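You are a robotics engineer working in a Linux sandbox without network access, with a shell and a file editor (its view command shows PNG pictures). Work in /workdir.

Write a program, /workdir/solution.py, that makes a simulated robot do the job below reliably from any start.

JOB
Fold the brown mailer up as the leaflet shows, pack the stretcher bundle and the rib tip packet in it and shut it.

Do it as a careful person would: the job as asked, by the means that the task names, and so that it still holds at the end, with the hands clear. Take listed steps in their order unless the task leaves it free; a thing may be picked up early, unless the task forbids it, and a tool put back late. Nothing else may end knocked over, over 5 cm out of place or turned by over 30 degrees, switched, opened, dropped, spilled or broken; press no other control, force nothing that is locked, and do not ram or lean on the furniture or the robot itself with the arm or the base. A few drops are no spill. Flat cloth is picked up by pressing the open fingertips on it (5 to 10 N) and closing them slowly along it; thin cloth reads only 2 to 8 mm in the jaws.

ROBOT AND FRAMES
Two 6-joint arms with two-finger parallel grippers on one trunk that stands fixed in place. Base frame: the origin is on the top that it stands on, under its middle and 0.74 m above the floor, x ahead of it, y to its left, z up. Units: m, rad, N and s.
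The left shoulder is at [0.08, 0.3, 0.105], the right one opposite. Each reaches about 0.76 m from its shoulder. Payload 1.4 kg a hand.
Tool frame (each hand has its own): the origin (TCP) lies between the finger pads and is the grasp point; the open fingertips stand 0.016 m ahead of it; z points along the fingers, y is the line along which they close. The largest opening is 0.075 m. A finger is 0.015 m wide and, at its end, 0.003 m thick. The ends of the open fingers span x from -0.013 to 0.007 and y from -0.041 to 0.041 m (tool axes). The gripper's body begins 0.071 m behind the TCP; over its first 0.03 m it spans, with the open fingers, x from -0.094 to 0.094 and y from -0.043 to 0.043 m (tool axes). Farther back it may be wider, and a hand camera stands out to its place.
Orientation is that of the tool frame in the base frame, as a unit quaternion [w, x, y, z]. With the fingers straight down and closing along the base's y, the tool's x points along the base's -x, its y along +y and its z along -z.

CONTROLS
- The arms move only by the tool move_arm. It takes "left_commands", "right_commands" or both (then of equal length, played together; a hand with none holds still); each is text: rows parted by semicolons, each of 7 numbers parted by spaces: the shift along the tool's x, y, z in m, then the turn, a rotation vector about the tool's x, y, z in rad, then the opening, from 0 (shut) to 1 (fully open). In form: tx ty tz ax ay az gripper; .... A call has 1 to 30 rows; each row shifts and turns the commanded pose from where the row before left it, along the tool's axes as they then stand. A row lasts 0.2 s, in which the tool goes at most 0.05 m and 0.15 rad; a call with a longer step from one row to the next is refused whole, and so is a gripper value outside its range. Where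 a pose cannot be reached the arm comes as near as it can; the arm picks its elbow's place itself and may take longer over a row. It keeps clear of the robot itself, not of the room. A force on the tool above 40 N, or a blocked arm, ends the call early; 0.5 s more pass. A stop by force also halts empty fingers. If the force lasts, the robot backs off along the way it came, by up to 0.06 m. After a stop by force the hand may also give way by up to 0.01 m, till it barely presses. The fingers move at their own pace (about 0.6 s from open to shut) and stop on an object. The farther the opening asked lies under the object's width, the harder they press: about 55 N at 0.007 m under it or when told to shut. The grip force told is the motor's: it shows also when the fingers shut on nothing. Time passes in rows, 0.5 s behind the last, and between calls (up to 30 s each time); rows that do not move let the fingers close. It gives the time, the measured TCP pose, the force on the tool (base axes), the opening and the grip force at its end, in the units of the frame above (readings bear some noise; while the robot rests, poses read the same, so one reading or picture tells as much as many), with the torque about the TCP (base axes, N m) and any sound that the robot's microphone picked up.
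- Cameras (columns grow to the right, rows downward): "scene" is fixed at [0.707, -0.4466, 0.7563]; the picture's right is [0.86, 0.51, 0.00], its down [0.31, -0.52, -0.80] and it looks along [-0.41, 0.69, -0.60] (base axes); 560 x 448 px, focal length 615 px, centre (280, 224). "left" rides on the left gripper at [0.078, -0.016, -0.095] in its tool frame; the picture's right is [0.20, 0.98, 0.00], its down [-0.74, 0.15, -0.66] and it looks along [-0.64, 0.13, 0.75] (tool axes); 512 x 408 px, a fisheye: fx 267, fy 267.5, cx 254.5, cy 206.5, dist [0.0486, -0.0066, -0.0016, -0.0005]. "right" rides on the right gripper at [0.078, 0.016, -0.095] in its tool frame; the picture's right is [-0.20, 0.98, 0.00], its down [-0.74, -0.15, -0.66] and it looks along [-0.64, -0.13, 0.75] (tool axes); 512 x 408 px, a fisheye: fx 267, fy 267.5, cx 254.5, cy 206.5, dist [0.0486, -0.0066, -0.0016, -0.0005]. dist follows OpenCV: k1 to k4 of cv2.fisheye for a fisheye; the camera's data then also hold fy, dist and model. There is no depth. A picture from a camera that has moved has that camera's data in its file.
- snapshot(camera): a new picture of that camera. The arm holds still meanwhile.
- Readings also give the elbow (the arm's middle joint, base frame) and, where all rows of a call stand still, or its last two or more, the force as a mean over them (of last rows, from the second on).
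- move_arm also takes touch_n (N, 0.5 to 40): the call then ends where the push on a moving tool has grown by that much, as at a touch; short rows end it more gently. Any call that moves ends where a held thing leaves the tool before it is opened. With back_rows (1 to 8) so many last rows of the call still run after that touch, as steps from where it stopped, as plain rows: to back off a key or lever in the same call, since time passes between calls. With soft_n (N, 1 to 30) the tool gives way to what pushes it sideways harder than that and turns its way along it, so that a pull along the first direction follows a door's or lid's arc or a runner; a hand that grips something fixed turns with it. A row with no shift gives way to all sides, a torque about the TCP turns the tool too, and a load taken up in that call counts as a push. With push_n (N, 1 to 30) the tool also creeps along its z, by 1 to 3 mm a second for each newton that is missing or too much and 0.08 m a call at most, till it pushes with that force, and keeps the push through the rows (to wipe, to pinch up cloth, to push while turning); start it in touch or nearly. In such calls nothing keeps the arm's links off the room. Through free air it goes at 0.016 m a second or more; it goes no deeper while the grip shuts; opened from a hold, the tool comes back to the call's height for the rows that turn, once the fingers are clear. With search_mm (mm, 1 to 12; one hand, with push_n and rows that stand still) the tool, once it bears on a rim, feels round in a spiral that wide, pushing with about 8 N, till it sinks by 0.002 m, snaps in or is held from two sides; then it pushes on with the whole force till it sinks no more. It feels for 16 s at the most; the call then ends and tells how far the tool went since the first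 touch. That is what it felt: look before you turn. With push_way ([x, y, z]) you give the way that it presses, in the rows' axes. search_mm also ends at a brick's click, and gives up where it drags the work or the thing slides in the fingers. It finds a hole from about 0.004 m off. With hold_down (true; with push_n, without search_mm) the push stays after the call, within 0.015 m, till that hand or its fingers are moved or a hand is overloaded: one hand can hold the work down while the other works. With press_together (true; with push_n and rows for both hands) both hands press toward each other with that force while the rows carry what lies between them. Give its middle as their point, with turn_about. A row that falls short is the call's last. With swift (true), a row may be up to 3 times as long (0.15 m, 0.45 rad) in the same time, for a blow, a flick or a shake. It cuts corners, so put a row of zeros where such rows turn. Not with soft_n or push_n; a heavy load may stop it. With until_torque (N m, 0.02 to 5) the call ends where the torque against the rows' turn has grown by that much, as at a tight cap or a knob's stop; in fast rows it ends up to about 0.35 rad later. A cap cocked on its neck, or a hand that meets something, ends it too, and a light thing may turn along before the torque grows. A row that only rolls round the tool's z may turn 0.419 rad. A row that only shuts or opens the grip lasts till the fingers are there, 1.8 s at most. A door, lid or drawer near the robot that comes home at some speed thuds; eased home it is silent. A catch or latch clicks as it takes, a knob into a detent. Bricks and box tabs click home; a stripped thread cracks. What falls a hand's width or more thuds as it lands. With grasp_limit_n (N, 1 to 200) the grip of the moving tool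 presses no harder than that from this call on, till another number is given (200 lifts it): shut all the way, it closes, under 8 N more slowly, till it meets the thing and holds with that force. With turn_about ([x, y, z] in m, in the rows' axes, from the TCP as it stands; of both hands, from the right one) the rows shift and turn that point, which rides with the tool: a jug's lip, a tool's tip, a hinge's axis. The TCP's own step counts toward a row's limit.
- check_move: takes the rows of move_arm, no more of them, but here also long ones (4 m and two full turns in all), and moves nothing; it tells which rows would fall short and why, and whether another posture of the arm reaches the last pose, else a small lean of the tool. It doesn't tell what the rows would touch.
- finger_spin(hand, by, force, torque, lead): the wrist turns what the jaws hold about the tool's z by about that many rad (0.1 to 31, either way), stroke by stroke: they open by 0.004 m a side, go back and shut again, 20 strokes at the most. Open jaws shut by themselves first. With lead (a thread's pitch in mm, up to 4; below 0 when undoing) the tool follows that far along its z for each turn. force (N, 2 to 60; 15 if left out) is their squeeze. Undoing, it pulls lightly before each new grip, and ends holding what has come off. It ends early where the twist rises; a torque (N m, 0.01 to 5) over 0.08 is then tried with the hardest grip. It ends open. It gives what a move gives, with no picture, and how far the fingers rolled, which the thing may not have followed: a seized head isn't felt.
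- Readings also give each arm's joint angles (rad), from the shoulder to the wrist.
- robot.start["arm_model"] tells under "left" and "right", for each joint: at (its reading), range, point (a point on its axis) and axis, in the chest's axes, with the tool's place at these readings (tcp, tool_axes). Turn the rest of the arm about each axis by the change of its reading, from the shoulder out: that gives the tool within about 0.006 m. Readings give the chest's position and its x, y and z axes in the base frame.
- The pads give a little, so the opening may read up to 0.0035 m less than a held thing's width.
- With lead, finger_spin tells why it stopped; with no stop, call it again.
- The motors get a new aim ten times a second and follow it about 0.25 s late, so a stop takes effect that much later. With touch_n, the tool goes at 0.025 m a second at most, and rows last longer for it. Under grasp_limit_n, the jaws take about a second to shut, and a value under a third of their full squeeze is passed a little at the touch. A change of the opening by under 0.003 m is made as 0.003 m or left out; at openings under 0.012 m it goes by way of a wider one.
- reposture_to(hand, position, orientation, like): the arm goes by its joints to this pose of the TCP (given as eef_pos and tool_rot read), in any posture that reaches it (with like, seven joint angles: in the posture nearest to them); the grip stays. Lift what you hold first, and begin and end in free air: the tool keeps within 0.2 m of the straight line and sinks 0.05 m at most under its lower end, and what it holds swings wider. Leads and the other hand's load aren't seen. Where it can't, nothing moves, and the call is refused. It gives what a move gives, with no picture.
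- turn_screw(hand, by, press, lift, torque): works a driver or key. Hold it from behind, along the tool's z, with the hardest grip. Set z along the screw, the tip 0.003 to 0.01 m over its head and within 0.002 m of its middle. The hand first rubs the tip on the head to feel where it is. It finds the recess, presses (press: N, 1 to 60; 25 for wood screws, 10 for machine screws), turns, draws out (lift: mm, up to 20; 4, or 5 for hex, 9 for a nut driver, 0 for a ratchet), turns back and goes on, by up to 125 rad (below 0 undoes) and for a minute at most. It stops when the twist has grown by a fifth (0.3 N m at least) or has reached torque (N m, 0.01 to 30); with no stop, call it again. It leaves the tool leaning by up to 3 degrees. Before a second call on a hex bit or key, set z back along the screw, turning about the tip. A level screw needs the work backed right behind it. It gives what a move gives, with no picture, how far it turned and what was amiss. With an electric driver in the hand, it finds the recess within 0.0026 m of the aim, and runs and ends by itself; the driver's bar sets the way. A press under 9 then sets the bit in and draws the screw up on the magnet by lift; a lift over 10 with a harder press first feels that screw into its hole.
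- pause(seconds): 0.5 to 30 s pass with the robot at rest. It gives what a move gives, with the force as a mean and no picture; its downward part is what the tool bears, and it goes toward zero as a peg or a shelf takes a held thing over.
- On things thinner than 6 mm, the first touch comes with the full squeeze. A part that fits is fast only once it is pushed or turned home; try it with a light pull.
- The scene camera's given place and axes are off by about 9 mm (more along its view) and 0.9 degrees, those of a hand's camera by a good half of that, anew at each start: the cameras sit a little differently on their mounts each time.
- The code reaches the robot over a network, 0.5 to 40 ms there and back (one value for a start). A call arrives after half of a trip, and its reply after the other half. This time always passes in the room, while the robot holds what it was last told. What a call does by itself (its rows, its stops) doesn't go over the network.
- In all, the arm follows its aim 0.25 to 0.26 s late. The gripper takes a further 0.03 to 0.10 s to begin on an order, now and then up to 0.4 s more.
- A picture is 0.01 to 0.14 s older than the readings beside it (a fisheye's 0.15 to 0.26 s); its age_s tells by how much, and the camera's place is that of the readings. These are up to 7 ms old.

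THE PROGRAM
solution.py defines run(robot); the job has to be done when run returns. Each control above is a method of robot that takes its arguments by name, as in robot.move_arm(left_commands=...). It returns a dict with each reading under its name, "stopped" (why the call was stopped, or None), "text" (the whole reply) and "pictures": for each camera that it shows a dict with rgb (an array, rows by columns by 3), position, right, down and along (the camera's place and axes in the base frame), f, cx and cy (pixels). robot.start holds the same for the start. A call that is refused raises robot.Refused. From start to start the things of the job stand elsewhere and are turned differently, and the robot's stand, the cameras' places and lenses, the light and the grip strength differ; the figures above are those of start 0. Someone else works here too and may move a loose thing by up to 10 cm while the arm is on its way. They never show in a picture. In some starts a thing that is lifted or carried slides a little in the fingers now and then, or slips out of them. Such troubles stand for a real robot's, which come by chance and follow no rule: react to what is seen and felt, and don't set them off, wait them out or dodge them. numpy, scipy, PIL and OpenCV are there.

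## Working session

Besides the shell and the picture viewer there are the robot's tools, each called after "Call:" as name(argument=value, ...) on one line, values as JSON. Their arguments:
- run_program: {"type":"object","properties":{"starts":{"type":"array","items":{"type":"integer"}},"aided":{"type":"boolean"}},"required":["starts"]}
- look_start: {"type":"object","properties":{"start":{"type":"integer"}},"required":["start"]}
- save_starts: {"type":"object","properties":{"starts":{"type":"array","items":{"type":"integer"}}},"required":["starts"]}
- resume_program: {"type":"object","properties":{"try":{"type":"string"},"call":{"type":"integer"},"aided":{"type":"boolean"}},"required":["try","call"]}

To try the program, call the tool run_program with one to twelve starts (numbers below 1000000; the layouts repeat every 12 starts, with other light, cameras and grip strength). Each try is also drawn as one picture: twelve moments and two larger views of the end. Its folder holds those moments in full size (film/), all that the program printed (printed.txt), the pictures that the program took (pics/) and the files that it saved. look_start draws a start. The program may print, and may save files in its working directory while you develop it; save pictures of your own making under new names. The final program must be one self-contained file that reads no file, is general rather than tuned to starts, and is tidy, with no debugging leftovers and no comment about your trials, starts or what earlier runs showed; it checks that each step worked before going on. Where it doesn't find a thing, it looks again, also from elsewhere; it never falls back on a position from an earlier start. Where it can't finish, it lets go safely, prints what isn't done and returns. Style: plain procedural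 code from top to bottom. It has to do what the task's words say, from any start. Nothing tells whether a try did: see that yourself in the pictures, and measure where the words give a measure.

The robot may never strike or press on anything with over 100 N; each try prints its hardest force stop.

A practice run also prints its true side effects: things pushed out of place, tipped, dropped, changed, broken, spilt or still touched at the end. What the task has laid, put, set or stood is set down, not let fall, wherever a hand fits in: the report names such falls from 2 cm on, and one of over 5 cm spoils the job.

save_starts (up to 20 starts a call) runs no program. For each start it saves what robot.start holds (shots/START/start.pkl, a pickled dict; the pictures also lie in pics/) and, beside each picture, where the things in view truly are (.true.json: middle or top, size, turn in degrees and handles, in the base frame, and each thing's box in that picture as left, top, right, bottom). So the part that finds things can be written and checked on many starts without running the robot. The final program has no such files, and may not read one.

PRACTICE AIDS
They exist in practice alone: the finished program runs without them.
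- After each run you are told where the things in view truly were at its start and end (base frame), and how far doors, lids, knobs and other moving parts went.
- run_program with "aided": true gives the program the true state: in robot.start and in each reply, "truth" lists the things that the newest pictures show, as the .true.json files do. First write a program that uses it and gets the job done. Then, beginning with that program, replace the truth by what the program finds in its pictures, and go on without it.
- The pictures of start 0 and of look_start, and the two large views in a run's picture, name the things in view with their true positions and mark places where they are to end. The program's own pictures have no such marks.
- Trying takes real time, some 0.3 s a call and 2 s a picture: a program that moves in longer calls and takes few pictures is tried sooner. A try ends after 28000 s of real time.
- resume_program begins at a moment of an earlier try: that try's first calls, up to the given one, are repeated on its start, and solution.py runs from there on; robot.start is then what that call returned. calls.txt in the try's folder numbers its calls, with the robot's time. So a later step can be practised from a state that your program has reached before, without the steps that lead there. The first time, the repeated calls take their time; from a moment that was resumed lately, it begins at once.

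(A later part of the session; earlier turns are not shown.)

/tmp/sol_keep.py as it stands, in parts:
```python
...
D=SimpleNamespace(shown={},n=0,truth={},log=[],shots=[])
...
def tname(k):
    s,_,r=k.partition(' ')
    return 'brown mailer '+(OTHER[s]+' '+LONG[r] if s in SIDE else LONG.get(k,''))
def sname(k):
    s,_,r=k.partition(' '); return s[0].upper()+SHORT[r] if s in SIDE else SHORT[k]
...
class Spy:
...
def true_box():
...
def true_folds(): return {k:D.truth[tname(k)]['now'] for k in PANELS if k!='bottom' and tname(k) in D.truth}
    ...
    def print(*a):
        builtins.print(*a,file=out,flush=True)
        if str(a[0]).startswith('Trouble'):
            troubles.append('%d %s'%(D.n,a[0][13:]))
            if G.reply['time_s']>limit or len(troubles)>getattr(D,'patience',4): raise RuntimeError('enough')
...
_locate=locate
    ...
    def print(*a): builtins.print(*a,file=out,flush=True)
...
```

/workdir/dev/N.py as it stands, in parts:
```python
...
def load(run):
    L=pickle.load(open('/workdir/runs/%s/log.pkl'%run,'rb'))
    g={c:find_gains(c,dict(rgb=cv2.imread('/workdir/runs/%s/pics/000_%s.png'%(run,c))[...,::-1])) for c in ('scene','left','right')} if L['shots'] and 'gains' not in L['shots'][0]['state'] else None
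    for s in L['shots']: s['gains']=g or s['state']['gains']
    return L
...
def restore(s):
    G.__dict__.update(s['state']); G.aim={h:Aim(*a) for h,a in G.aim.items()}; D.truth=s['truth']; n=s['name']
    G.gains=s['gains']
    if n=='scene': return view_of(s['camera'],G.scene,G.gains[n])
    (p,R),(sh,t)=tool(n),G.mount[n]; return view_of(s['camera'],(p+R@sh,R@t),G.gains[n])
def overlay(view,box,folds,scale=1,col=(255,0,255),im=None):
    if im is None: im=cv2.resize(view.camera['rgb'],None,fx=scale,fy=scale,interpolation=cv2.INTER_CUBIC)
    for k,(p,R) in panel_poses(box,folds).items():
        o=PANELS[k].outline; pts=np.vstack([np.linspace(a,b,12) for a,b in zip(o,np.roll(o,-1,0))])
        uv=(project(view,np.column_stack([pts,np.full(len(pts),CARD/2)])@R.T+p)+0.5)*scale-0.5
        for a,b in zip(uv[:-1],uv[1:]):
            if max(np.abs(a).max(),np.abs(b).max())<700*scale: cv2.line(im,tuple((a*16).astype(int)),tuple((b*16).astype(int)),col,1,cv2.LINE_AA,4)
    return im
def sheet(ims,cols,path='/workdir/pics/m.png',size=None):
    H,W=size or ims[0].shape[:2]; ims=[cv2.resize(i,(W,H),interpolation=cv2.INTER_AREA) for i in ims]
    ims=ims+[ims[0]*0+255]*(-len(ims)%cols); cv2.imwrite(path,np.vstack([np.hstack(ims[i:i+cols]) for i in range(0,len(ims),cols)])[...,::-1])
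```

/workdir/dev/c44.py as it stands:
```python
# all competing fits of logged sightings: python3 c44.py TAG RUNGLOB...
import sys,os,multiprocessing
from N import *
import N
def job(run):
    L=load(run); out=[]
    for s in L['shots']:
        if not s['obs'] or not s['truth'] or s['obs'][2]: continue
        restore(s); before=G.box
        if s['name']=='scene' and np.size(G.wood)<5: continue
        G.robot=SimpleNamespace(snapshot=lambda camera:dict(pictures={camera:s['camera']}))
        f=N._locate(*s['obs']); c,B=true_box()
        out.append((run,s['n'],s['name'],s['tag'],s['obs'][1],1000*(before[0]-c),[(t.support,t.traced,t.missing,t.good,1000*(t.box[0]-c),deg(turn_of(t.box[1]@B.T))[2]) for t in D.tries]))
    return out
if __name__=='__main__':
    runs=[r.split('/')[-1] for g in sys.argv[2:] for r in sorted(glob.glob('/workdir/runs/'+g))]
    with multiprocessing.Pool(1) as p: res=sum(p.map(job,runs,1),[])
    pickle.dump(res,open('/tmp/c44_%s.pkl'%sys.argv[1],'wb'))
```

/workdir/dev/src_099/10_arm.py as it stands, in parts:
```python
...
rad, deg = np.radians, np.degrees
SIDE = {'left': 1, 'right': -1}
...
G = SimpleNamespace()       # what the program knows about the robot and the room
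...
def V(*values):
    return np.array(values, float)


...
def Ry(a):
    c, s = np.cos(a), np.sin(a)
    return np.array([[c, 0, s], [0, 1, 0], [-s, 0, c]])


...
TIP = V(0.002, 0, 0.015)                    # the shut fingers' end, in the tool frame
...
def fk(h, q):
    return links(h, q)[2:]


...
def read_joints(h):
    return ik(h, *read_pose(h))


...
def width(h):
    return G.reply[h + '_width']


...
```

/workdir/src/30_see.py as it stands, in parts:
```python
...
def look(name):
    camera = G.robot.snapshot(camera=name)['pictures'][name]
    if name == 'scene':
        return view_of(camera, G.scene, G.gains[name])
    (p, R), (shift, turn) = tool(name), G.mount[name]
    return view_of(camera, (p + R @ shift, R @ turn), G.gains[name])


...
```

View /workdir/runs/101_start238/film.png

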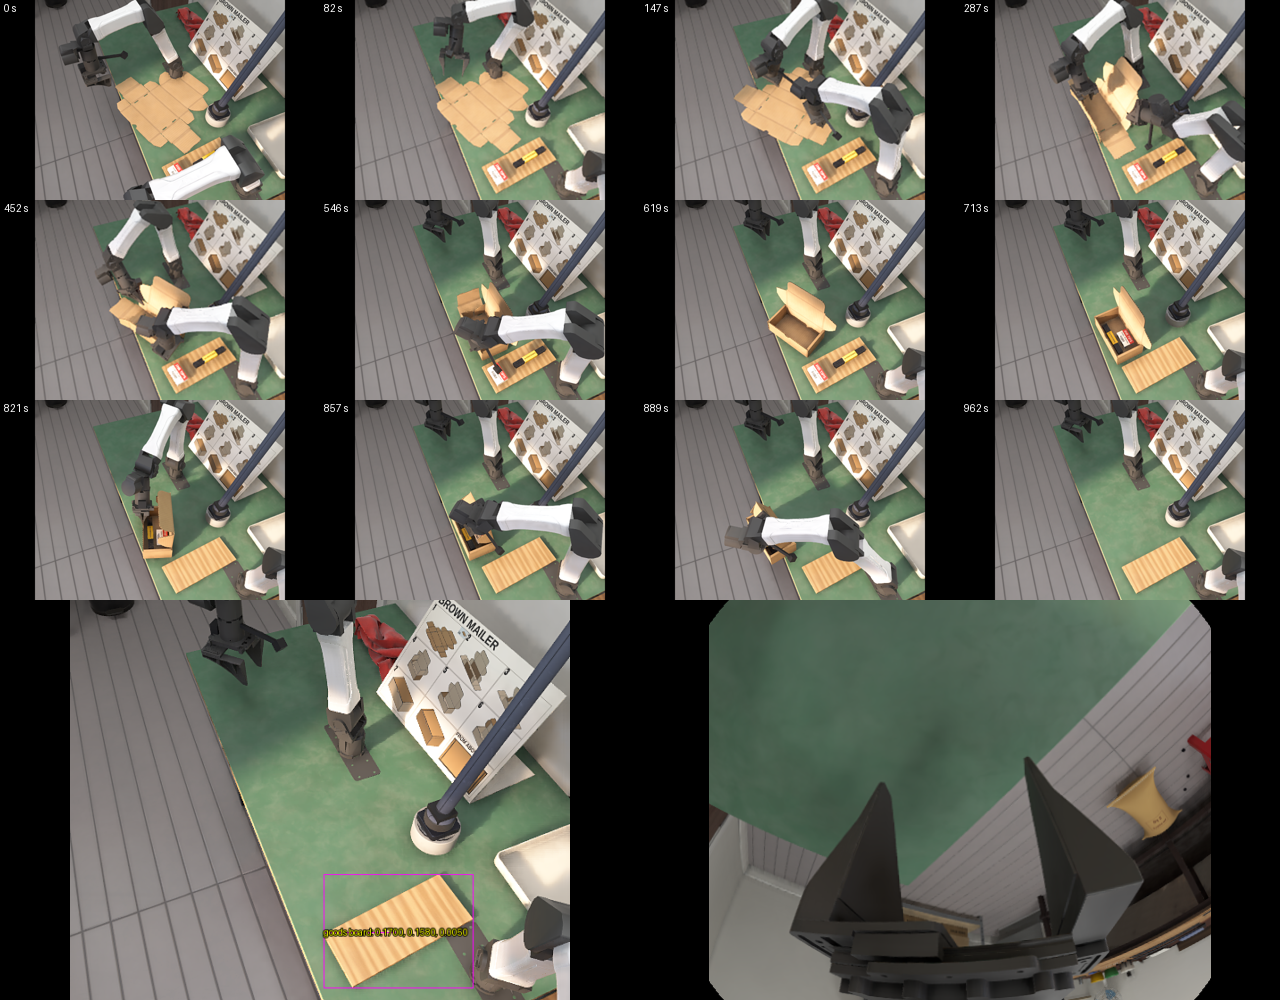

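```bash
cd /workdir && for s in 229 237 233; do grep "== 12" -A32 runs/101_start$s/log.txt | grep -v "lid angle" | cut -c1-170 | sed '/== 13/q'; done; grep -n "== 9" -A50 runs/101_start238/log.txt | sed '/== 12/q' | grep -v "tuck angle"| cut -c1-190
```

```text
389 == 12 the left wing done t=962 box 255,-32,0 th -29 |fw=91 bw=90 lt=61? Lfe=90 Lbe=90? Low=90 Lwt=83 Liw=97 Llw=88? Rfe=90 Rbe=90? Row=90 Rwt=83 Riw=96 Rlw=89
   place [0. 0. 0.] 0 0
   391 S 137/155 m0.15 moved 4 err [-1 -4  0] 0.8 
   396 S 382/409 m0.09 moved 1 err [-2 -5  0] 0.2 
   398 L 148/167 m0.00 moved 1 err [-2 -6  0] 0.1  dq [-0.  -0.   0.   0.1  0.1 -0.1]
399 arc box 245,-34,0 th 2 |l=6 lt=82 | l tip [-24  14 161] err [ 3 -1  7] 0deg w56.2
400 follow [0. 0. 0.] box 245,-34,0 th 2 |bw=91 l=12 lt=91 | l tip [-10  17 150] err [ 5  2 -1] 1deg w52.3
401 follow [-1.3  0.3  0.7] box 245,-34,0 th 2 |l=15 lt=97 | l tip [ -6  17 145] err [0 2 0] 0deg w52.3
402 follow [-1.2 -0.3  0.3] box 245,-34,0 th 2 |l=21 lt=100 | l tip [  1  16 137] err [1 1 0] 1deg w52.3
403 follow [-1.2 -0.8  0. ] box 245,-34,0 th 2 |l=27 lt=104 | l tip [  7  16 128] err [ 1  1 -1] 1deg w52.3
404 follow [-1.4 -1.   0.1] box 245,-34,0 th 2 |l=34 lt=106 | l tip [ 13  16 119] err [ 1  1 -1] 1deg w52.3
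405 follow [-1.7 -0.9  0.6] box 245,-34,0 th 2 |l=40 | l tip [ 16  15 111] err [ 1  0 -1] 1deg w52.3
406 follow [-1.9 -0.9  0.9] box 245,-34,0 th 2 |l=47 lt=113 | l tip [ 19  15 103] err [ 0  0 -1] 1deg w48.5
   407 S 308/333 m0.02 moved 2 err [-2 -4  0] 0.3 
408 follow [0. 0. 0.] box 245,-34,0 th 2 |l=49 | l tip [23 16 99] err [ 2  1 -1] 1deg w48.7
409 follow [-0.4 -0.3  0.2] box 245,-34,0 th 2 |l=55 | l tip [24 16 91] err [2 0 0] 1deg w49.0
410 follow [-0.8 -0.6  0.1] box 235,-34,0 th 2 |l=64 | l tip [20 17 80] err [-4  2 -4] 1deg w48.7
411 follow [-0.3 -0.4  1.1] box 235,-34,0 th 2 |l=69 | l tip [21 17 73] err [-4  2 -5] 2deg w48.7
412 follow [0. 0. 0.] box 235,-34,0 th 2 | | l tip [22 17 73] err [-3  2 -2] 3deg w48.7
413 follow [ 0.5 -0.1  0.5] box 235,-34,0 th 2 |fw=87 l=75 lt=104 | l tip [24 17 71] err [-5  2 -6] 4deg w48.5
414 follow [1.1 0.6 2.3] box 244,-30,0 th 0 |lt=101 | l tip [29 19 72] err [-5  4 -6] 4deg w57.6
415 follow [1.5 0.5 3.3] box 245,-30,0 th 0 |fw=89 l=79 lt=98 | l tip [39 18 74] err [-1  3 -5] 3deg w65.8
416 follow [1.4 0.5 4.2] box 246,-30,0 th 0 |l=84 lt=95 | l tip [40 18 70] err [-3  3 -1] 2deg w69.8
417 follow [ 1.8 -0.4  3.7] box 246,-30,0 th 0 |l=91 lt=88 | l tip [41 18 63] err [-3  3 -2] 2deg w69.8
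363 == 12 the right wing done t=836 box 274,1,0 th 18 |fw=90 bw=89 lt=58? Lfe=90 Lbe=90? Low=90 Lwt=82 Liw=97 Llw=88 Rfe=90 Rbe=90? Row=90 Rwt=82 Riw=97 Rlw=89?
   place [0. 0. 0.] 0 0
   365 S 331/359 m0.09 moved 4 err [5 2 0] 1.3 
   369 S 392/429 m0.08 moved 0 err [5 2 0] 1.0 
   372 R 172/195 m0.00 moved 3 err [2 3 0] -0.7  dq [-0.  -0.1 -0.1 -0.6 -0.  -0.6]
373 arc box 268,30,0 th -3 |l=7 lt=83 | r tip [-28 -12 160] err [0 3 6] 1deg w56.4
374 follow [0. 0. 0.] box 268,30,0 th -3 |l=10 lt=100 | r tip [-12 -16 147] err [ 2 -1 -4] 1deg w52.1
375 follow [-1.2 -0.9  1.4] box 268,30,0 th -3 |l=14 | r tip [ -6 -16 144] err [ 0 -1 -1] 2deg w52.1
376 follow [-1.2 -0.7  1.4] box 268,30,0 th -3 |l=19 lt=104 | r tip [  1 -16 137] err [ 0 -1  0] 1deg w51.9
377 follow [-1.1 -0.4  1.2] box 268,30,0 th -3 |l=26 lt=107 | r tip [  7 -16 129] err [ 0 -1  0] 1deg w52.1
378 follow [-1.1 -0.2  1.1] box 268,30,0 th -3 |l=32 lt=110 | r tip [ 12 -15 120] err [ 0  0 -1] 1deg w52.1
379 follow [-1.2 -0.2  1.2] box 268,30,0 th -3 |l=39 lt=112 | r tip [ 16 -15 111] err [ 1  0 -1] 1deg w52.1
380 follow [-1.3 -0.4  1.6] box 267,30,0 th -3 |l=43 lt=123 | r tip [ 13 -15 102] err [-6  0 -2] 1deg w47.7
   381 S 233/262 m0.08 moved 2 err [5 2 0] 1.0 l+3 lt-13
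382 follow [0. 0. 0.] box 267,30,0 th -3 |l=46 | r tip [ 16 -15  98] err [-4  0 -2] 1deg w47.9
383 follow [ 0.5 -0.4  0.7] box 267,30,0 th -3 |l=52 | r tip [ 19 -16  91] err [-3 -1 -1] 0deg w47.9
384 follow [ 0.8 -0.3  0.9] box 267,30,0 th -3 |l=59 | r tip [ 21 -16  82] err [-2 -1 -2] 0deg w47.9
385 follow [ 1.2 -0.4  1.3] box 267,30,0 th -3 |l=64 | r tip [ 23 -16  76] err [-2 -1 -2] 1deg w47.9
386 follow [0. 0. 0.] box 267,30,0 th -3 |l=70 lt=119 | r tip [ 25 -15  71] err [-1  0 -5] 1deg w47.9
387 follow [ 0.3 -0.7  1.3] box 266,30,0 th -3 |l=73 lt=113 | r tip [ 27 -15  72] err [-2  0 -5] 2deg w48.6
388 follow [ 0.5 -1.5  3. ] box 264,31,0 th -3 |fw=89 lt=102 | r tip [ 26 -18  74] err [-8 -3 -4] 4deg w57.8
389 follow [ 1.5 -1.5  3.5] box 267,30,0 th -2 |l=83 lt=96 | r tip [ 32 -21  70] err [-8 -6 -9] 4deg w65.9
390 follow [ 2.2 -1.4  4.8] box 268,30,0 th -2 |l=87 lt=92 | r tip [ 35 -21  67] err [-8 -6 -5] 3deg w70.1
391 follow [ 3.3 -0.3  4.4] box 268,30,0 th -2 |l=91 lt=88 | r tip [ 36 -21  63] err [-7 -6 -1] 3deg w70.1
355 == 12 the right wing done t=829 box 253,-2,0 th 18 |fw=91 bw=89 lt=58? Lfe=90 Lbe=90? Low=90 Lwt=82 Liw=97 Llw=89 Rfe=90 Rbe=90? Row=90 Rwt=82 Riw=97 Rlw=89?
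   place [0. 0. 0.] 0 0
   357 S 344/357 m0.14 moved 11 err [-1  0  0] 1.4 
   361 S 393/414 m0.13 moved 0 err [-1 -1  0] 1.1 
   363 R 155/179 m0.01 moved 5 err [-1  4  0] -0.5 lt-3 dq [ 0.  -0.3 -0.2 -0.3 -0.  -0.3]
364 arc box 245,26,0 th -2 |l=7 lt=83 | r tip [-28 -14 163] err [-1  1  9] 2deg w56.2
365 follow [0. 0. 0.] box 247,26,0 th -2 |l=9 lt=101 | r tip [-14 -18 150] err [ 1 -3 -1] 1deg w52.1
366 follow [ 0.1  0.8 -0.4] box 247,26,0 th -2 |l=16 | r tip [ -4 -17 143] err [ 2 -2 -2] 2deg w52.1
367 follow [-0.5  1.  -0. ] box 247,26,0 th -2 |l=22 lt=104 | r tip [  3 -17 136] err [ 2 -2 -1] 2deg w52.1
368 follow [-0.9  1.3  0. ] box 247,26,0 th -2 |l=30 lt=107 | r tip [ 10 -16 127] err [ 3 -1 -2] 1deg w52.2
369 follow [-1.6  1.3  0.7] box 247,26,0 th -2 |l=34 lt=111 | r tip [ 12 -15 119] err [ 0  0 -2] 1deg w52.1
370 follow [-1.7  1.   1.1] box 247,26,0 th -2 |l=39 lt=114 | r tip [ 15 -15 111] err [ 0  0 -1] 1deg w52.2
371 follow [-1.8  0.8  1.6] box 247,26,0 th -2 |l=45 lt=121 | r tip [ 16 -14 103] err [-3  1  0] 1deg w47.5
   372 S 146/158 m0.06 moved 6 err [ 0 -1  0] -0.3 lt-6
373 follow [0. 0. 0.] box 247,26,0 th -2 |l=47 | r tip [ 20 -15 100] err [ 0  0 -1] 1deg w47.7
374 follow [0.  0.  0.1] box 247,26,0 th -2 |l=54 | r tip [ 21 -15  92] err [0 0 0] 0deg w47.9
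375 follow [-0.  -0.   0.2] box 247,26,0 th -2 |l=60 | r tip [ 23 -15  83] err [-1  0 -1] 0deg w47.9
376 follow [ 0.1 -0.2  0.4] box 245,26,0 th -2 |l=65 | r tip [ 22 -15  77] err [-2  0 -2] 0deg w47.7
377 follow [0. 0. 0.] box 245,26,0 th -2 |l=68 lt=118 | r tip [ 25 -15  74] err [-1  0 -2] 1deg w47.9
378 follow [ 0.2 -0.4  0.6] box 245,26,0 th -2 |l=73 lt=111 | r tip [ 28 -15  73] err [-1  0 -4] 2deg w49.0
379 follow [ 0.3 -1.1  1.9] box 245,26,0 th -2 |lt=102 | r tip [ 28 -17  75] err [-6 -2 -4] 3deg w58.3
380 follow [ 1.1 -1.5  2.8] box 246,25,0 th -2 |l=83 lt=96 | r tip [ 30 -22  70] err [-9 -7 -8] 5deg w66.5
381 follow [ 2.1 -1.   3.5] box 247,25,0 th -1 |l=89 lt=91 | r tip [ 34 -23  67] err [-9 -7 -5] 4deg w69.7
382 follow [3.5 0.7 2.6] box 253,29,0 th -2 |l=91 lt=88 | r tip [ 40 -19  66] err [-4 -3  1] 2deg w69.7
141:278 == 9 the second good done t=686 box 281,-29,0 th 30 |fw=90? bw=89? Lfe=90? Lbe=90? Low=90? Lwt=83? Liw=96? Rfe=90 Rbe=90 Row=90 Rwt=81 Riw=98
142-   place [  0. -10.   0.] -10 -22
143-   281 R 161/226 m0.05 moved 2 err [-1  1  0] 0.4  dq [-0.1 -0.1 -0.1  0.1  0.3  0.5]
144-282 before pinch box 281,-29,0 th 30 | | r tip [ 59 -46  37] err [ 3 -3  5] 1deg w37.4
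145-   285 S 245/283 m0.11 moved 15 err [0 0 0] -0.9 
146-   289 S 337/386 m0.12 moved 1 err [ 0 -1  0] -0.9 
147-   291 R 134/161 m0.14 moved 8 err [-5  6  0] -0.7  dq [-0.1 -0.  -0.1 -0.4 -0.2 -0.1]
148-292 before pinch box 284,-8,0 th 6 | | r tip [-53 -66 128] err [1 1 4] 1deg w67.5
149-294 lid held box 282,-8,0 th 5 | | r tip [-50 -68 124] err [3 0 0] 1deg w2.0
150-   296 L 118/160 m0.02 moved 8 err [-7 -1  0] -1.3  dq [-0.2 -0.   0.   0.3  0.5  0.2]
151-298 tuck box 287,-11,0 th 2 |bw=90 lt=18 | l tip [-53  37 205] err [-11   2   8] 1deg w65.9
152-299 follow [0. 0. 0.] box 287,-11,0 th 2 |lt=34 | l tip [-51  34 193] err [-12  -1  12] 2deg w69.4
154-300 follow [ 2.7 -1.5 -4.6] box 287,-11,0 th 2 |lt=88 | l tip [-45  30 171] err [-1 -5  6] 2deg w69.4
156-301 follow [ 3.2 -1.3 -6. ] box 287,-11,0 th 2 |lt=106 | l tip [-45  30 164] err [ 3 -4  5] 2deg w69.8
158-302 follow [ 2.8 -1.  -6.3] box 283,-9,0 th 4 |lt=126 | l tip [-41  38 145] err [ 9  3 -9] 3deg w70.2
160-   308 S 370/419 m0.13 moved 9 err [ 0 -1  0] 0.4 
161-308 == 10 the tuck flap done t=751 box 283,-9,0 th 4 |fw=91? bw=90? lt=64? Lfe=90? Lbe=90? Low=90? Lwt=83 Liw=96? Rfe=90? Rbe=90? Row=90 Rwt=81 Riw=98
162-   place [ 10. -10.   0.] -10 -26
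163-   310 L 122/166 m0.05 moved 2 err [-1 -3  0] -0.7  dq [-0.   0.   0.  -0.2  0.1 -0.1]
164-311 before pinch box 283,-9,0 th 4 | | l tip [55 44 37] err [0 1 5] 1deg w37.8
165-   314 S 201/229 m0.03 moved 8 err [0 0 0] -0.2 
166-   316 R 163/187 m0.08 moved 3 err [-2  3  0] -0.3  dq [-0.1 -0.1 -0.2 -0.4 -0.2 -0.3]
167-317 behind box 289,-10,0 th 10 | | r tip [ -95 -126  112] err [ 1 -2 -2] 1deg w40.2
168-318 wing box 291,-10,0 th 11 |Rlw=141 | r tip [-49 -68 115] err [-7  4  1] 2deg w49.5
169-319 flat box 290,-10,0 th 11 |Riw=98 Rlw=172 | r tip [-45 -52 117] err [ 3 -3  3] 1deg w7.4
170-   322 S 118/137 m0.03 moved 3 err [-2  0  0] -1.2 
171-322 == 11 the right wing done t=781 box 290,-10,0 th 11 |fw=90 bw=90 lt=63? Lfe=90 Lbe=90? Low=90 Lwt=83 Liw=96 Rfe=90 Rbe=90? Row=90 Rwt=81 Riw=98 Rlw=89?
172-   place [  0. -20.   0.] 0 -22
173-   327 R 196/260 m0.03 moved 5 err [-2  4  0] -0.1  dq [-0.2 -0.2 -0.1  0.1 -0.4  0.7]
174-328 before pinch box 290,-10,0 th 11 | | r tip [ 59 -44  37] err [ 3 -1  5] 1deg w37.1
175-   331 S 227/255 m0.07 moved 13 err [-1  0  0] -0.6 
176-   333 L 191/227 m0.12 moved 5 err [-5 -2  0] 0.9  dq [-0.1 -0.  -0.   0.  -0.   0. ]
177-334 behind box 284,-24,0 th -19 | | l tip [-96 128 113] err [ 0  4 -1] 1deg w39.8
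178-335 wing box 285,-24,0 th -20 |Llw=146 | l tip [-52  67 113] err [-10  -4  -1] 3deg w49.9
179-336 flat box 284,-24,0 th -20 |Llw=172 | l tip [-45  51 116] err [3 2 2] 0deg w7.8
180-   339 S 334/358 m0.06 moved 5 err [-1  1  0] -0.0 
181-339 == 12 the left wing done t=821 box 284,-24,0 th -20 |fw=91 bw=89 lt=63? Lfe=90 Lbe=90? Low=90 Lwt=83 Liw=96 Llw=89? Rfe=90 Rbe=90? Row=90 Rwt=82 Riw=98 Rlw=88
```

```bash
cd /workdir && ls runs/101_start238/pics | grep -E "^3[45]" | tr '\n' ' '; cat dev/x2.py | head -30; cd dev; python3 - <<'E'
from N import *
L=load('101_start238')
for e in L['log']:
    if 347<e['n']<360:
        T=e['truth']; print(e['n'],e['r']['left_contact_force'],e['r']['left_width'],e['r']['left_gripper_force'],{sname(k):T[tname(k)]['now'] for k in ('lid','tuck','back','left wing','right wing','left top','right top') if T[tname(k)]['n']==e['n']}, T['brown mailer']['tilt'])
E
```

```text
341_scene.json 341_scene.png 343_left.json 343_left.png 347_scene.json 347_scene.png 349_right.json 349_right.png 355_scene.json 355_scene.png def behind_back(g, gap, push=0):
    return on_box(g, (-57 - gap, 15, 56), pointing(65, 42, 0), 0.0, push * X, tip=TIP)
def v1():
    G.folds.update(lid=90,tuck=90); find_mailer('lid'); G.folds['tuck']=60; find_mailer('lid','tuck')
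    h=G.first; g=OTHER[h]
    swing(g, behind_back(g, 30)); sight(g)
    go(g, behind_back(g, -3), step=0.008); st('stop',g)
    swing(h, shifted(on_tuck(h, G.folds['lid'], 50, 60, 47), 0.03 * Z))
    sight(h, 'tuck'); look('scene')
    stop=G.aim[g]; L=G.folds['lid']; print(L)
    for lid,tuck,op,r,push in ((L,50,60,47,0),(L-3,65,60,47,0.5),(L-6,80,60,46,2),(L-9,92,56,44,3),(42,102,52,43,4),(42,110,49,43,4)):
        move(0.008,**{h:[on_tuck(h,lid,tuck,op,r)],g:[stop._replace(force=push*G.box[1]@X)]}); st('arc',h,g)
    look('scene'); look(h)
    follow(h, lowering(h, (46, 52, 58, 62, 65, 65)), lambda p,R: lid_angle(h,p,R)>67)
    st('end',g); look('scene')
def run(robot): G.wood=np.load('/workdir/dev/wood97.npy'); trial(robot,'095_start97',397,v1)
348 [-1.2, 1.4, 2.1] 0.0558 0.6 {'l': 6.0, 'lt': 86.1, 'bw': 90.6, 'Llw': 88.6, 'Rlw': 88.5, 'Lwt': 82.9, 'Rwt': 81.6} 0
349 [-2.4, 2.7, 0.6] 0.0519 0.1 {'l': 9.7, 'lt': 101.2, 'bw': 91.2, 'Llw': 88.6, 'Rlw': 88.5, 'Lwt': 82.9, 'Rwt': 81.6} 0
350 [-0.9, 2.1, 1.2] 0.0519 0.3 {'l': 10.8, 'lt': 109.8, 'bw': 91.2, 'Llw': 88.6, 'Rlw': 88.5, 'Lwt': 82.9, 'Rwt': 81.6} 0
351 [-2.1, 1.9, 1.0] 0.0519 0.5 {'l': 11.4, 'lt': 116.4, 'bw': 91.2, 'Llw': 88.6, 'Rlw': 88.5, 'Lwt': 82.9, 'Rwt': 81.6} 0
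352 [-3.7, 2.0, -0.1] 0.0523 1.5 {'l': 12.9, 'lt': 122.9, 'bw': 91.2, 'Llw': 88.6, 'Rlw': 88.5, 'Lwt': 82.9, 'Rwt': 81.6} 0
353 [-5.1, 1.7, 0.6] 0.0523 2.5 {'l': 10.1, 'lt': 122.7, 'bw': 91.2, 'Llw': 88.5, 'Rlw': 88.5, 'Lwt': 82.9, 'Rwt': 81.6} 0
354 [-3.4, -1.3, 1.4] 0.0503 45.9 {'l': 4.7, 'lt': 117.5, 'bw': 91.2, 'Llw': 88.5, 'Rlw': 88.4, 'Lwt': 82.9, 'Rwt': 81.6} 0
355 [-6.3, 3.8, 1.5] 0.0507 17.6 {'l': 9.5, 'lt': 117.8, 'bw': 91.2, 'Llw': 88.5, 'Rlw': 88.4, 'Lwt': 82.9, 'Rwt': 81.6} 0
357 [-9.2, 3.1, 1.0] 0.0499 14.0 {'l': 15.2, 'lt': 119.3, 'bw': 91.2, 'Llw': 88.5, 'Rlw': 88.4, 'Lwt': 82.9, 'Rwt': 81.6} 0
358 [-6.3, 1.1, 3.0] 0.0499 7.0 {'l': 19.9, 'lt': 120.0, 'bw': 91.2, 'Llw': 88.5, 'Rlw': 88.4, 'Lwt': 82.9, 'Rwt': 81.6} 0
359 [-8.8, 2.7, 4.2] 0.0499 6.4 {'l': 24.8, 'lt': 120.6, 'bw': 91.2, 'Llw': 88.5, 'Rlw': 88.4, 'Lwt': 82.9, 'Rwt': 81.6} 0
```

```bash
cd /workdir/dev && cat > c45.py <<'E'
# where the rear finger is believed to be relative to the lid that it pushes
from N import *
import N,sys
rows=[]
for d in sorted(glob.glob('/workdir/runs/0[89][0-9]_start*')+glob.glob('/workdir/runs/1*_start*')):
    run=d.split('/')[-1]
    try: L=load(run)
    except Exception: continue
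    S=[s for s in L['shots'] if s['tag']=='the lid' and s['name'] in SIDE and s['obs'] and s['obs'][1]==('tuck',) and s['truth']]
    if not S: continue
    s=S[0]; h=s['name']; restore(s)
    if G.folds['lid']>5: continue
    scene=G.box; cal=G.offset[h].copy()
    G.robot=SimpleNamespace(snapshot=lambda camera:dict(pictures={camera:s['camera']}))
    f=N._locate(*s['obs'])
    if not f: continue
    seen=G.box; c0,B0=true_box(); off=cal+f.offset; out=[]; lids=[]; gf=[]
    for e in L['log']:
        if s['n']+2<=e['n']<=s['n']+8:
            D.truth=e['truth']; G.reply=e['r']; F=true_folds(); c,B=true_box(); lids.append(F['lid']); gf.append(G.reply[h+'_gripper_force'])
            if not s['n']+4<=e['n']<=s['n']+6: continue
            def depth(box,off):
                p,R=fk(h,read_joints(h)+off); box=(box[0]+c-c0,box[1])
                q=box[1].T@(p+R@(TIP-np.sign(box[1][:,0]@R[:,1])*width(h)/2*Y)-box[0])-V(-0.054,0,0.0645)
                return 1000*(Ry(rad(F['lid'])).T@q)[0]
            out.append((depth((c0,B0),cal),depth(scene,cal),depth(seen,off)))
    o=np.mean(out,0); rows.append(o)
    print(run,h[0],'sight',((seen[0]-c0)*1000).round()[:2],'scene',((scene[0]-c0)*1000).round()[:2],'l%.0f b%.0f'%(f.folds['lid']-G.folds['lid'],f.folds['back']-90),'depth',o.round(1),np.round(lids).astype(int),'gf',round(max(gf)))
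rows=np.array(rows); print(len(rows),rows.mean(0).round(1),rows.std(0).round(1)); print([ (w,round(float((w*rows[:,1]+(1-w)*rows[:,2]).std()),2)) for w in (0,.25,.5,.75,1)])
E
python3 c45.py 2>/dev/null | tail -64
```

```text
087_start173 r sight [3. 0.] scene [17. -2.] l0 b1 depth [  3.5 -12.1   5.2] [10 13 19 26 32 38 41] gf 2
087_start174 r sight [-0.  2.] scene [-0. -3.] l0 b-0 depth [1.1 1.4 1.9] [10 16 22 28 35 41 47] gf 3
087_start175 r sight [2. 5.] scene [ 3. -1.] l0 b-0 depth [3.7 1.  2.4] [10 15 22 28 35 41 50] gf 2
087_start176 r sight [6. 5.] scene [9. 1.] l0 b-1 depth [8.8 0.  6.1] [ 9 14 18 25 31 38 44] gf 2
087_start177 r sight [2. 4.] scene [3. 0.] l-0 b-0 depth [4.2 1.6 2.7] [10 16 22 29 35 41 48] gf 3
087_start178 l sight [ 0. -3.] scene [ 1. -0.] l0 b0 depth [2.1 1.1 3.3] [11 14 21 27 33 41 50] gf 3
087_start179 r sight [3. 5.] scene [ 3. -0.] l-0 b-0 depth [5.2 2.1 2.8] [10 15 19 25 31 39 44] gf 3
088_start169 l sight [ 2. -1.] scene [4. 1.] l0 b-0 depth [ 0.9 -2.3  0.8] [11 17 24 29 36 42 48] gf 2
088_start178 l sight [-1. -3.] scene [ 1. -0.] l0 b-0 depth [0.9 0.3 2.6] [10 16 22 29 35 42 48] gf 3
088_start60 r sight [4. 6.] scene [ 8. -0.] l-0 b-1 depth [7.3 0.2 5.8] [10 13 18 25 32 38 45] gf 2
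088_start64 r sight [3. 6.] scene [ 6. -0.] l0 b-1 depth [6.6 1.1 5.9] [ 9 13 16 23 30 37 36] gf 3
088_start65 r sight [1. 6.] scene [-0.  6.] l0 b0 depth [3.1 3.8 1.3] [11 17 23 30 36 42 49] gf 2
088_start69 r sight [2. 4.] scene [ 3. -0.] l0 b-0 depth [5.  2.1 3.3] [10 16 22 28 34 39 46] gf 2
088_start70 l sight [ 1. -2.] scene [ 3. -0.] l0 b-1 depth [ 1.4 -0.9  1.8] [11 17 23 30 35 42 48] gf 2
088_start73 l sight [-2. -2.] scene [ 1. -0.] l0 b0 depth [0.8 0.3 6. ] [ 9 13 18 24 28 34 40] gf 3
088_start82 l sight [-3. -6.] scene [-2. -4.] l0 b-0 depth [3.  5.7 7. ] [11 14 18 18 24 31 37] gf 2
088_start85 l sight [-3. -3.] scene [0. 2.] l0 b-1 depth [2.  1.9 6.8] [ 8 14 18 24 31 37 43] gf 3
088_start94 l sight [-7.  6.] scene [ 2. -0.] l-0 b-0 depth [ 4.1  2.4 14.3] [ 6 12 15 22 29 36 44] gf 3
091_start100 r sight [4. 4.] scene [5. 1.] l-0 b-1 depth [5.4 0.8 2.1] [ 8 14 19 25 32 38 44] gf 2
091_start101 r sight [1. 4.] scene [ 2. -1.] l-0 b-0 depth [2.7 0.4 3. ] [10 16 23 28 35 41 48] gf 2
091_start105 r sight [3. 3.] scene [4. 0.] l0 b-0 depth [5.6 2.2 3.5] [11 14 20 26 29 36 42] gf 2
091_start106 l sight [ 1. -4.] scene [ 1. -0.] l-0 b-1 depth [1.9 1.5 1. ] [11 17 23 30 37 43 49] gf 2
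091_start118 l sight [-0. -2.] scene [1. 2.] l-0 b-1 depth [1.8 0.5 2.1] [10 16 22 28 35 42 48] gf 2
091_start61 l sight [ 0. -2.] scene [2. 1.] l-0 b-0 depth [ 0.8 -1.   1.8] [10 17 21 27 33 40 46] gf 2
091_start65 r sight [2. 7.] scene [2. 6.] l-0 b-0 depth [2.9 1.4 1.2] [11 17 23 30 36 43 49] gf 2
091_start82 l sight [-1. -5.] scene [-3. -3.] l0 b0 depth [1.7 4.5 2.6] [10 16 22 28 35 42 49] gf 2
091_start85 l sight [-2. -4.] scene [1. 1.] l0 b-1 depth [1.5 0.5 6.1] [ 9 14 18 24 30 37 44] gf 2
095_start120 r sight [7. 3.] scene [8. 1.] l-0 b-1 depth [ 8.1 -0.   2.8] [10 14 21 27 34 41 47] gf 2
095_start121 l sight [-6.  2.] scene [2. 1.] l0 b-0 depth [1.7 0.1 9. ] [ 9 12 14 18 25 29 35] gf 2
095_start122 r sight [6. 8.] scene [7. 2.] l-0 b-1 depth [6.6 0.  1.7] [10 16 22 28 35 41 48] gf 3
095_start126 r sight [-2.  4.] scene [-3.  4.] l-0 b0 depth [0.2 3.4 2.1] [12 16 22 29 35 41 47] gf 2
095_start127 r sight [-0.  5.] scene [0. 6.] l-0 b-0 depth [3.5 3.7 3.9] [10 15 21 27 33 40 47] gf 2
095_start130 l sight [ 2. -4.] scene [2. 1.] l-0 b-0 depth [2.6 0.7 1.9] [10 16 22 28 34 42 48] gf 2
095_start131 r sight [4. 3.] scene [ 3. -1.] l-0 b-1 depth [5.2 2.1 1.4] [11 16 23 29 36 43 49] gf 3
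095_start133 l sight [ 1. -6.] scene [ 2. -3.] l-0 b-1 depth [ 1.6 -0.3  0.6] [10 16 22 29 35 42 48] gf 2
095_start142 l sight [ 3. -2.] scene [3. 1.] l-0 b-1 depth [ 2.6 -0.2  0.6] [10 16 23 30 37 43 49] gf 2
095_start65 r sight [2. 6.] scene [1. 6.] l-0 b-0 depth [2.6 2.3 0.7] [11 18 24 30 37 43 50] gf 2
095_start70 l sight [ 1. -3.] scene [ 3. -0.] l0 b-0 depth [ 2.2 -0.4  2.9] [10 15 20 26 32 38 44] gf 1
095_start97 l sight [-4. -8.] scene [25.  4.] l0 b-1 depth [  3.  -18.5   5.8] [12 22 27 34 40 45 51] gf 1
100_start216 r sight [9. 4.] scene [10.  0.] l-0 b-1 depth [ 8.4 -0.4  1.2] [11 16 23 29 35 42 49] gf 3
100_start217 l sight [-0.  0.] scene [ 3. -1.] l-0 b-1 depth [ 0.6 -2.7  2.3] [10 16 23 29 36 42 47] gf 2
100_start218 r sight [5. 4.] scene [6. 2.] l-0 b-1 depth [6.9 0.8 3.8] [ 9 14 20 26 33 39 46] gf 2
100_start219 r sight [4. 6.] scene [4. 2.] l-0 b-1 depth [6.5 2.5 3.1] [11 15 20 27 33 40 46] gf 2
100_start220 r sight [2. 4.] scene [ 3. -2.] l-0 b-1 depth [4.6 1.5 3.3] [10 15 21 28 34 41 47] gf 2
100_start222 r sight [-1.  4.] scene [-2.  4.] l-0 b-0 depth [0.8 2.7 1.5] [11 17 23 30 36 42 49] gf 2
100_start223 r sight [-2.  6.] scene [ 3. -0.] l0 b-1 depth [ 2.3 -0.4  7.8] [11 14 16 22 27 32 39] gf 2
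100_start224 r sight [7. 6.] scene [ 7. -0.] l0 b-0 depth [10.3  3.3  5.1] [ 9 14 18 24 31 38 45] gf 2
100_start225 r sight [-1.  0.] scene [5. 1.] l-0 b0 depth [6.2 1.6 8.2] [10 12 15 21 28 35 42] gf 2
100_start226 l sight [ 0. -3.] scene [1. 1.] l-0 b-0 depth [1.6 0.9 1.9] [10 15 21 28 34 40 48] gf 3
100_start227 r sight [2. 1.] scene [ 1. -3.] l-0 b-0 depth [5.2 4.  2.8] [10 15 22 29 35 42 48] gf 2
101_start221 r sight [-1.  6.] scene [-2.  5.] l-0 b-0 depth [1.7 3.6 1.9] [11 16 22 29 36 42 49] gf 2
101_start228 r sight [7. 6.] scene [8. 1.] l-0 b-2 depth [8.1 0.7 3.6] [ 9 14 18 25 31 38 46] gf 2
101_start229 l sight [-2. -6.] scene [-2. -5.] l0 b1 depth [1.4 3.2 3.6] [12 15 21 27 34 40 47] gf 2
101_start230 r sight [3. 5.] scene [7. 2.] l-0 b-1 depth [6.9 0.3 5.2] [10 15 16 24 31 37 44] gf 2
101_start231 r sight [3. 3.] scene [ 5. -2.] l0 b-1 depth [ 1.4 -2.6 -0.4] [17 21 28 32 35 41 45] gf 2
101_start232 r sight [3. 5.] scene [7. 1.] l-0 b-0 depth [ 5.9 -0.5  4.2] [ 9 14 20 26 32 39 45] gf 2
101_start233 r sight [-1.  4.] scene [-1. -1.] l0 b-0 depth [1.4 2.4 1.5] [ 9 16 22 30 34 39 45] gf 2
101_start234 r sight [-2.  1.] scene [-1. -1.] l-0 b-0 depth [0.8 2.2 3.3] [11 15 21 28 34 41 46] gf 2
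101_start235 r sight [1. 4.] scene [ 3. -0.] l-0 b-0 depth [3.3 0.9 2.9] [11 16 22 29 36 42 49] gf 2
101_start236 r sight [6. 4.] scene [ 7. -1.] l0 b-0 depth [8.5 1.7 5. ] [ 9 14 18 25 32 38 45] gf 2
101_start237 r sight [2. 3.] scene [5. 2.] l-0 b-1 depth [6. 1. 5.] [10 14 19 26 32 39 43] gf 2
101_start238 l sight [-7.  4.] scene [ 0. -0.] l-0 b-0 depth [ 4.8  4.6 15.5] [10 11 11 13 10  5 10] gf 46
83 [4.9 1.1 3. ] [8.1 6.6 6.6]
[(0, 6.6), (0.25, 3.99), (0.5, 2.61), (0.75, 4.02), (1, 6.63)]
```

```bash
cd /workdir/dev && cat > c46.py <<'E'
from N import *
import N,sys
ims=[]
for run in sys.argv[1:]:
    L=load(run)
    s=[s for s in L['shots'] if s['tag']=='the lid' and s['name'] in SIDE and s['obs'] and s['obs'][1]==('tuck',) and s['truth']][0]
    h=s['name']; restore(s); scene=G.box; F0=dict(G.folds)
    G.robot=SimpleNamespace(snapshot=lambda camera:dict(pictures={camera:s['camera']}))
    im=overlay(look(h),G.box,{**G.folds,'tuck':true_folds()['tuck']},1.5,(0,255,255))
    f=N._locate(*s['obs']); G.offset[h]=G.offset[h]+f.offset
    print(run,s['n'],s['camera'].get('age_s'),[(t.support,t.traced,((t.box[0]-scene[0])*1000).round().tolist(),round(t.folds['tuck'])) for t in D.tries],true_folds()['tuck'])
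    ims.append(overlay(look(h),G.box,f.folds,1.5,im=im))
sheet(ims,2,size=(612,768))
E
python3 c46.py 101_start238 088_start94 095_start121 100_start223
```

```text
101_start238 347 0.223 [(143, 174, [-3.0, -2.0, -0.0], 63), (141, 170, [-5.0, -3.0, -0.0], 63), (158, 191, [-8.0, 4.0, -0.0], 63)] 63.0
088_start94 359 0.239 [(121, 149, [-2.0, -2.0, -0.0], 69), (120, 149, [-3.0, -3.0, -0.0], 70), (134, 170, [-9.0, 7.0, 0.0], 63)] 68.8
095_start121 366 0.231 [(161, 199, [-3.0, -2.0, -0.0], 62), (167, 201, [-6.0, -2.0, -0.0], 62), (180, 215, [-7.0, 1.0, 0.0], 61)] 65.4
100_start223 382 0.247 [(164, 191, [-4.0, 6.0, -0.0], 56), (169, 192, [-8.0, 8.0, -0.0], 57), (108, 134, [31.0, 126.0, 0.0], 61)] 57.7
```

View /workdir/pics/m.png

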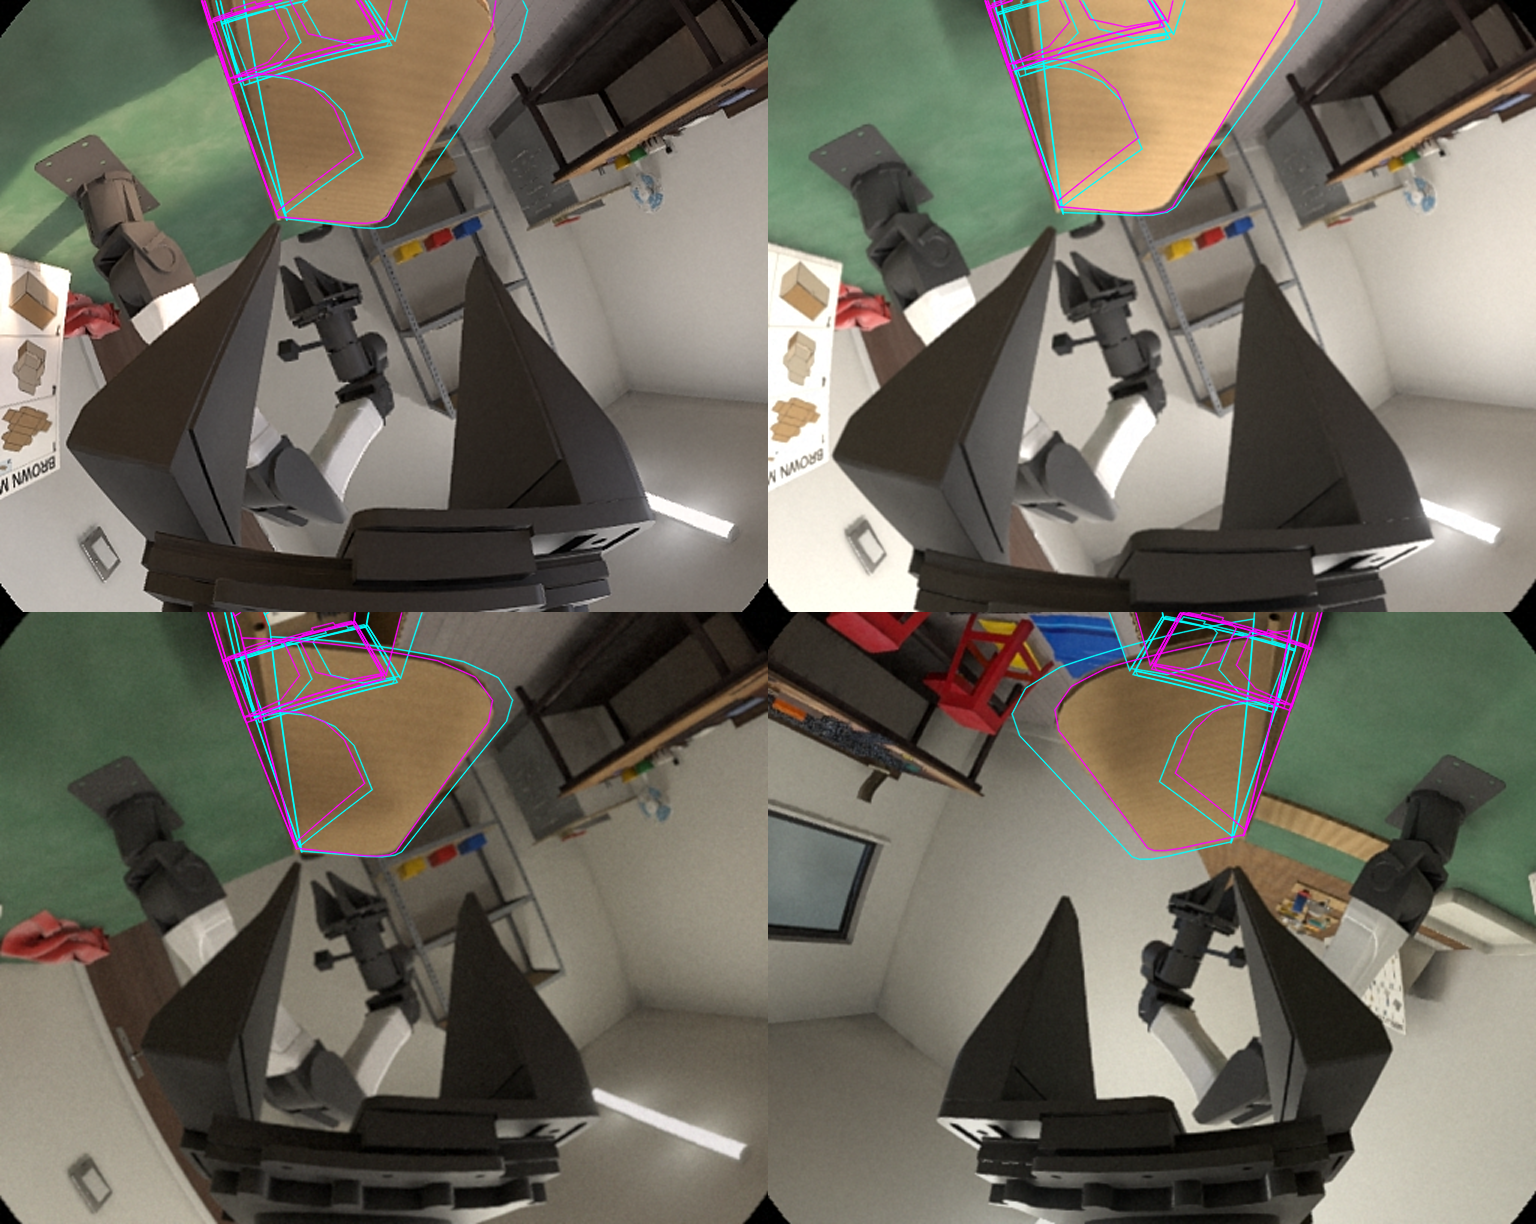

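```bash
cd /workdir/dev && cat /tmp/c44.out; ls -la /tmp/c44_a.pkl; cat > c47.py <<'E'
import pickle,numpy as np,sys
R=sum((pickle.load(open('/tmp/c44_%s.pkl'%t,'rb')) for t in sys.argv[1:]),[])
def pick(T,k0,k1=1):
    return max(range(len(T)),key=lambda i:T[i][0]*(1-T[i][2])*(1+T[i][3])*(k0 if i==0 else k1 if i==1 else 1))
for kind in ('hand','scene'):
    Q=[r for r in R if (r[2]=='scene')==(kind=='scene') and not (kind=='scene' and r[4])]
    print(kind,len(Q))
    for k0,k1 in ((1,1),(1.1,1),(1.1,1.1),(1.2,1),(1.2,1.1),(1.3,1),(1.3,1.15),(1.5,1),(1.5,1.25),(2,1.5)):
        P=[r[6][pick(r[6],k0,k1)] for r in Q]
        e=np.array([np.linalg.norm(p[4][:2]) for p in P if p[3]])
        print('  ',k0,k1,len(e),np.percentile(e,[50,90,97,99,100]).round(1),(e>10).sum(),(e>15).sum(),(e>25).sum())
Q=[r for r in R if r[2]!='scene']
for r in Q:
    a,b=pick(r[6],1.1),pick(r[6],1.35,1.15)
    if a!=b and abs(np.linalg.norm(r[6][a][4])-np.linalg.norm(r[6][b][4]))>4: print(r[:4],r[5].round()[:2],[(t[0],t[4].round()[:2].astype(int).tolist()) for t in r[6]],a,b)
E
python3 c47.py a
```

```text
ls: cannot access '/tmp/c44_a.pkl': No such file or directory
Traceback (most recent call last):
  File "/workdir/dev/c47.py", line 2, in <module>
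    R=sum((pickle.load(open('/tmp/c44_%s.pkl'%t,'rb')) for t in sys.argv[1:]),[])
  File "/workdir/dev/c47.py", line 2, in <genexpr>
    R=sum((pickle.load(open('/tmp/c44_%s.pkl'%t,'rb')) for t in sys.argv[1:]),[])
                       ~~~~^^^^^^^^^^^^^^^^^^^^^^^^^^
FileNotFoundError: [Errno 2] No such file or directory: '/tmp/c44_a.pkl'
```

```bash
cd /workdir/dev && ps aux | grep c44 | head; nproc; (timeout 570 sh -c "sed -i 's/Pool(1)/Pool(2)/' c44.py; pkill -f 'c44.py a'; true"); time timeout 560 python3 c44.py b '101_*'; python3 c47.py b
```

```text
agent    20367  0.0  0.0   4320  2668 ?        S    20:59   0:00 grep c44
2
hand 289
   1 1 282 [ 5.2  8.9 11.2 15.4 19.5] 15 5 0
   1.1 1 282 [ 4.7  8.3  9.8 11.7 15.6] 7 2 0
   1.1 1.1 282 [ 4.9  8.4 10.4 12.2 15.5] 12 2 0
   1.2 1 282 [ 4.7  8.2  9.6 11.7 15.6] 6 2 0
   1.2 1.1 282 [ 4.7  8.3  9.7 11.  15.5] 7 2 0
   1.3 1 282 [ 4.7  8.1  9.6 10.2 15.5] 4 1 0
   1.3 1.15 282 [ 4.7  8.2  9.6 10.4 15.5] 5 1 0
   1.5 1 282 [ 4.6  8.   9.3  9.8 11.6] 1 0 0
   1.5 1.25 282 [ 4.7  8.   9.3  9.8 11.6] 1 0 0
   2 1.5 282 [ 4.7  8.   9.3  9.8 11.6] 1 0 0
scene 317
   1 1 317 [ 3.2  7.9  9.4  9.8 10.4] 3 0 0
   1.1 1 317 [ 3.3  8.   9.5  9.8 10.5] 3 0 0
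   1.1 1.1 317 [ 3.2  7.9  9.4  9.9 10.4] 3 0 0
   1.2 1 317 [ 3.3  8.   9.5  9.8 10.5] 3 0 0
   1.2 1.1 317 [ 3.3  8.   9.5  9.8 10.5] 3 0 0
   1.3 1 317 [ 3.3  8.   9.5  9.8 10.5] 3 0 0
   1.3 1.15 317 [ 3.3  8.   9.5  9.8 10.5] 3 0 0
   1.5 1 317 [ 3.3  8.   9.5  9.8 10.5] 3 0 0
   1.5 1.25 317 [ 3.3  8.   9.5  9.8 10.5] 3 0 0
   2 1.5 317 [ 3.3  8.   9.5  9.8 10.5] 3 0 0
('101_start229', 336, 'right', 'the tuck flap') [ 0. -4.] [(101, [-4, 4]), (117, [-7, 8]), (122, [-8, 13])] 2 0
('101_start233', 236, 'left', 'the left side wall') [ 1. -4.] [(113, [0, -2]), (124, [0, 0]), (126, [-5, 3])] 2 0
('101_start234', 206, 'left', 'the left ears') [-12.   1.] [(70, [-8, 2]), (82, [-8, 3]), (83, [0, 3])] 2 0
('101_start236', 200, 'left', 'the left ears') [-3.  5.] [(55, [0, 5]), (61, [0, 6]), (65, [9, 5])] 2 0
('101_start238', 347, 'left', 'the lid') [ 0. -0.] [(143, [-3, -2]), (141, [-5, -3]), (158, [-7, 4])] 2 0Terminated                 ( timeout 570 sh -c "sed -i 's/Pool(1)/Pool(2)/' c44.py; pkill -f 'c44.py a'; true" )

real	7m54.055s
user	15m8.657s
sys	0m3.938s
```

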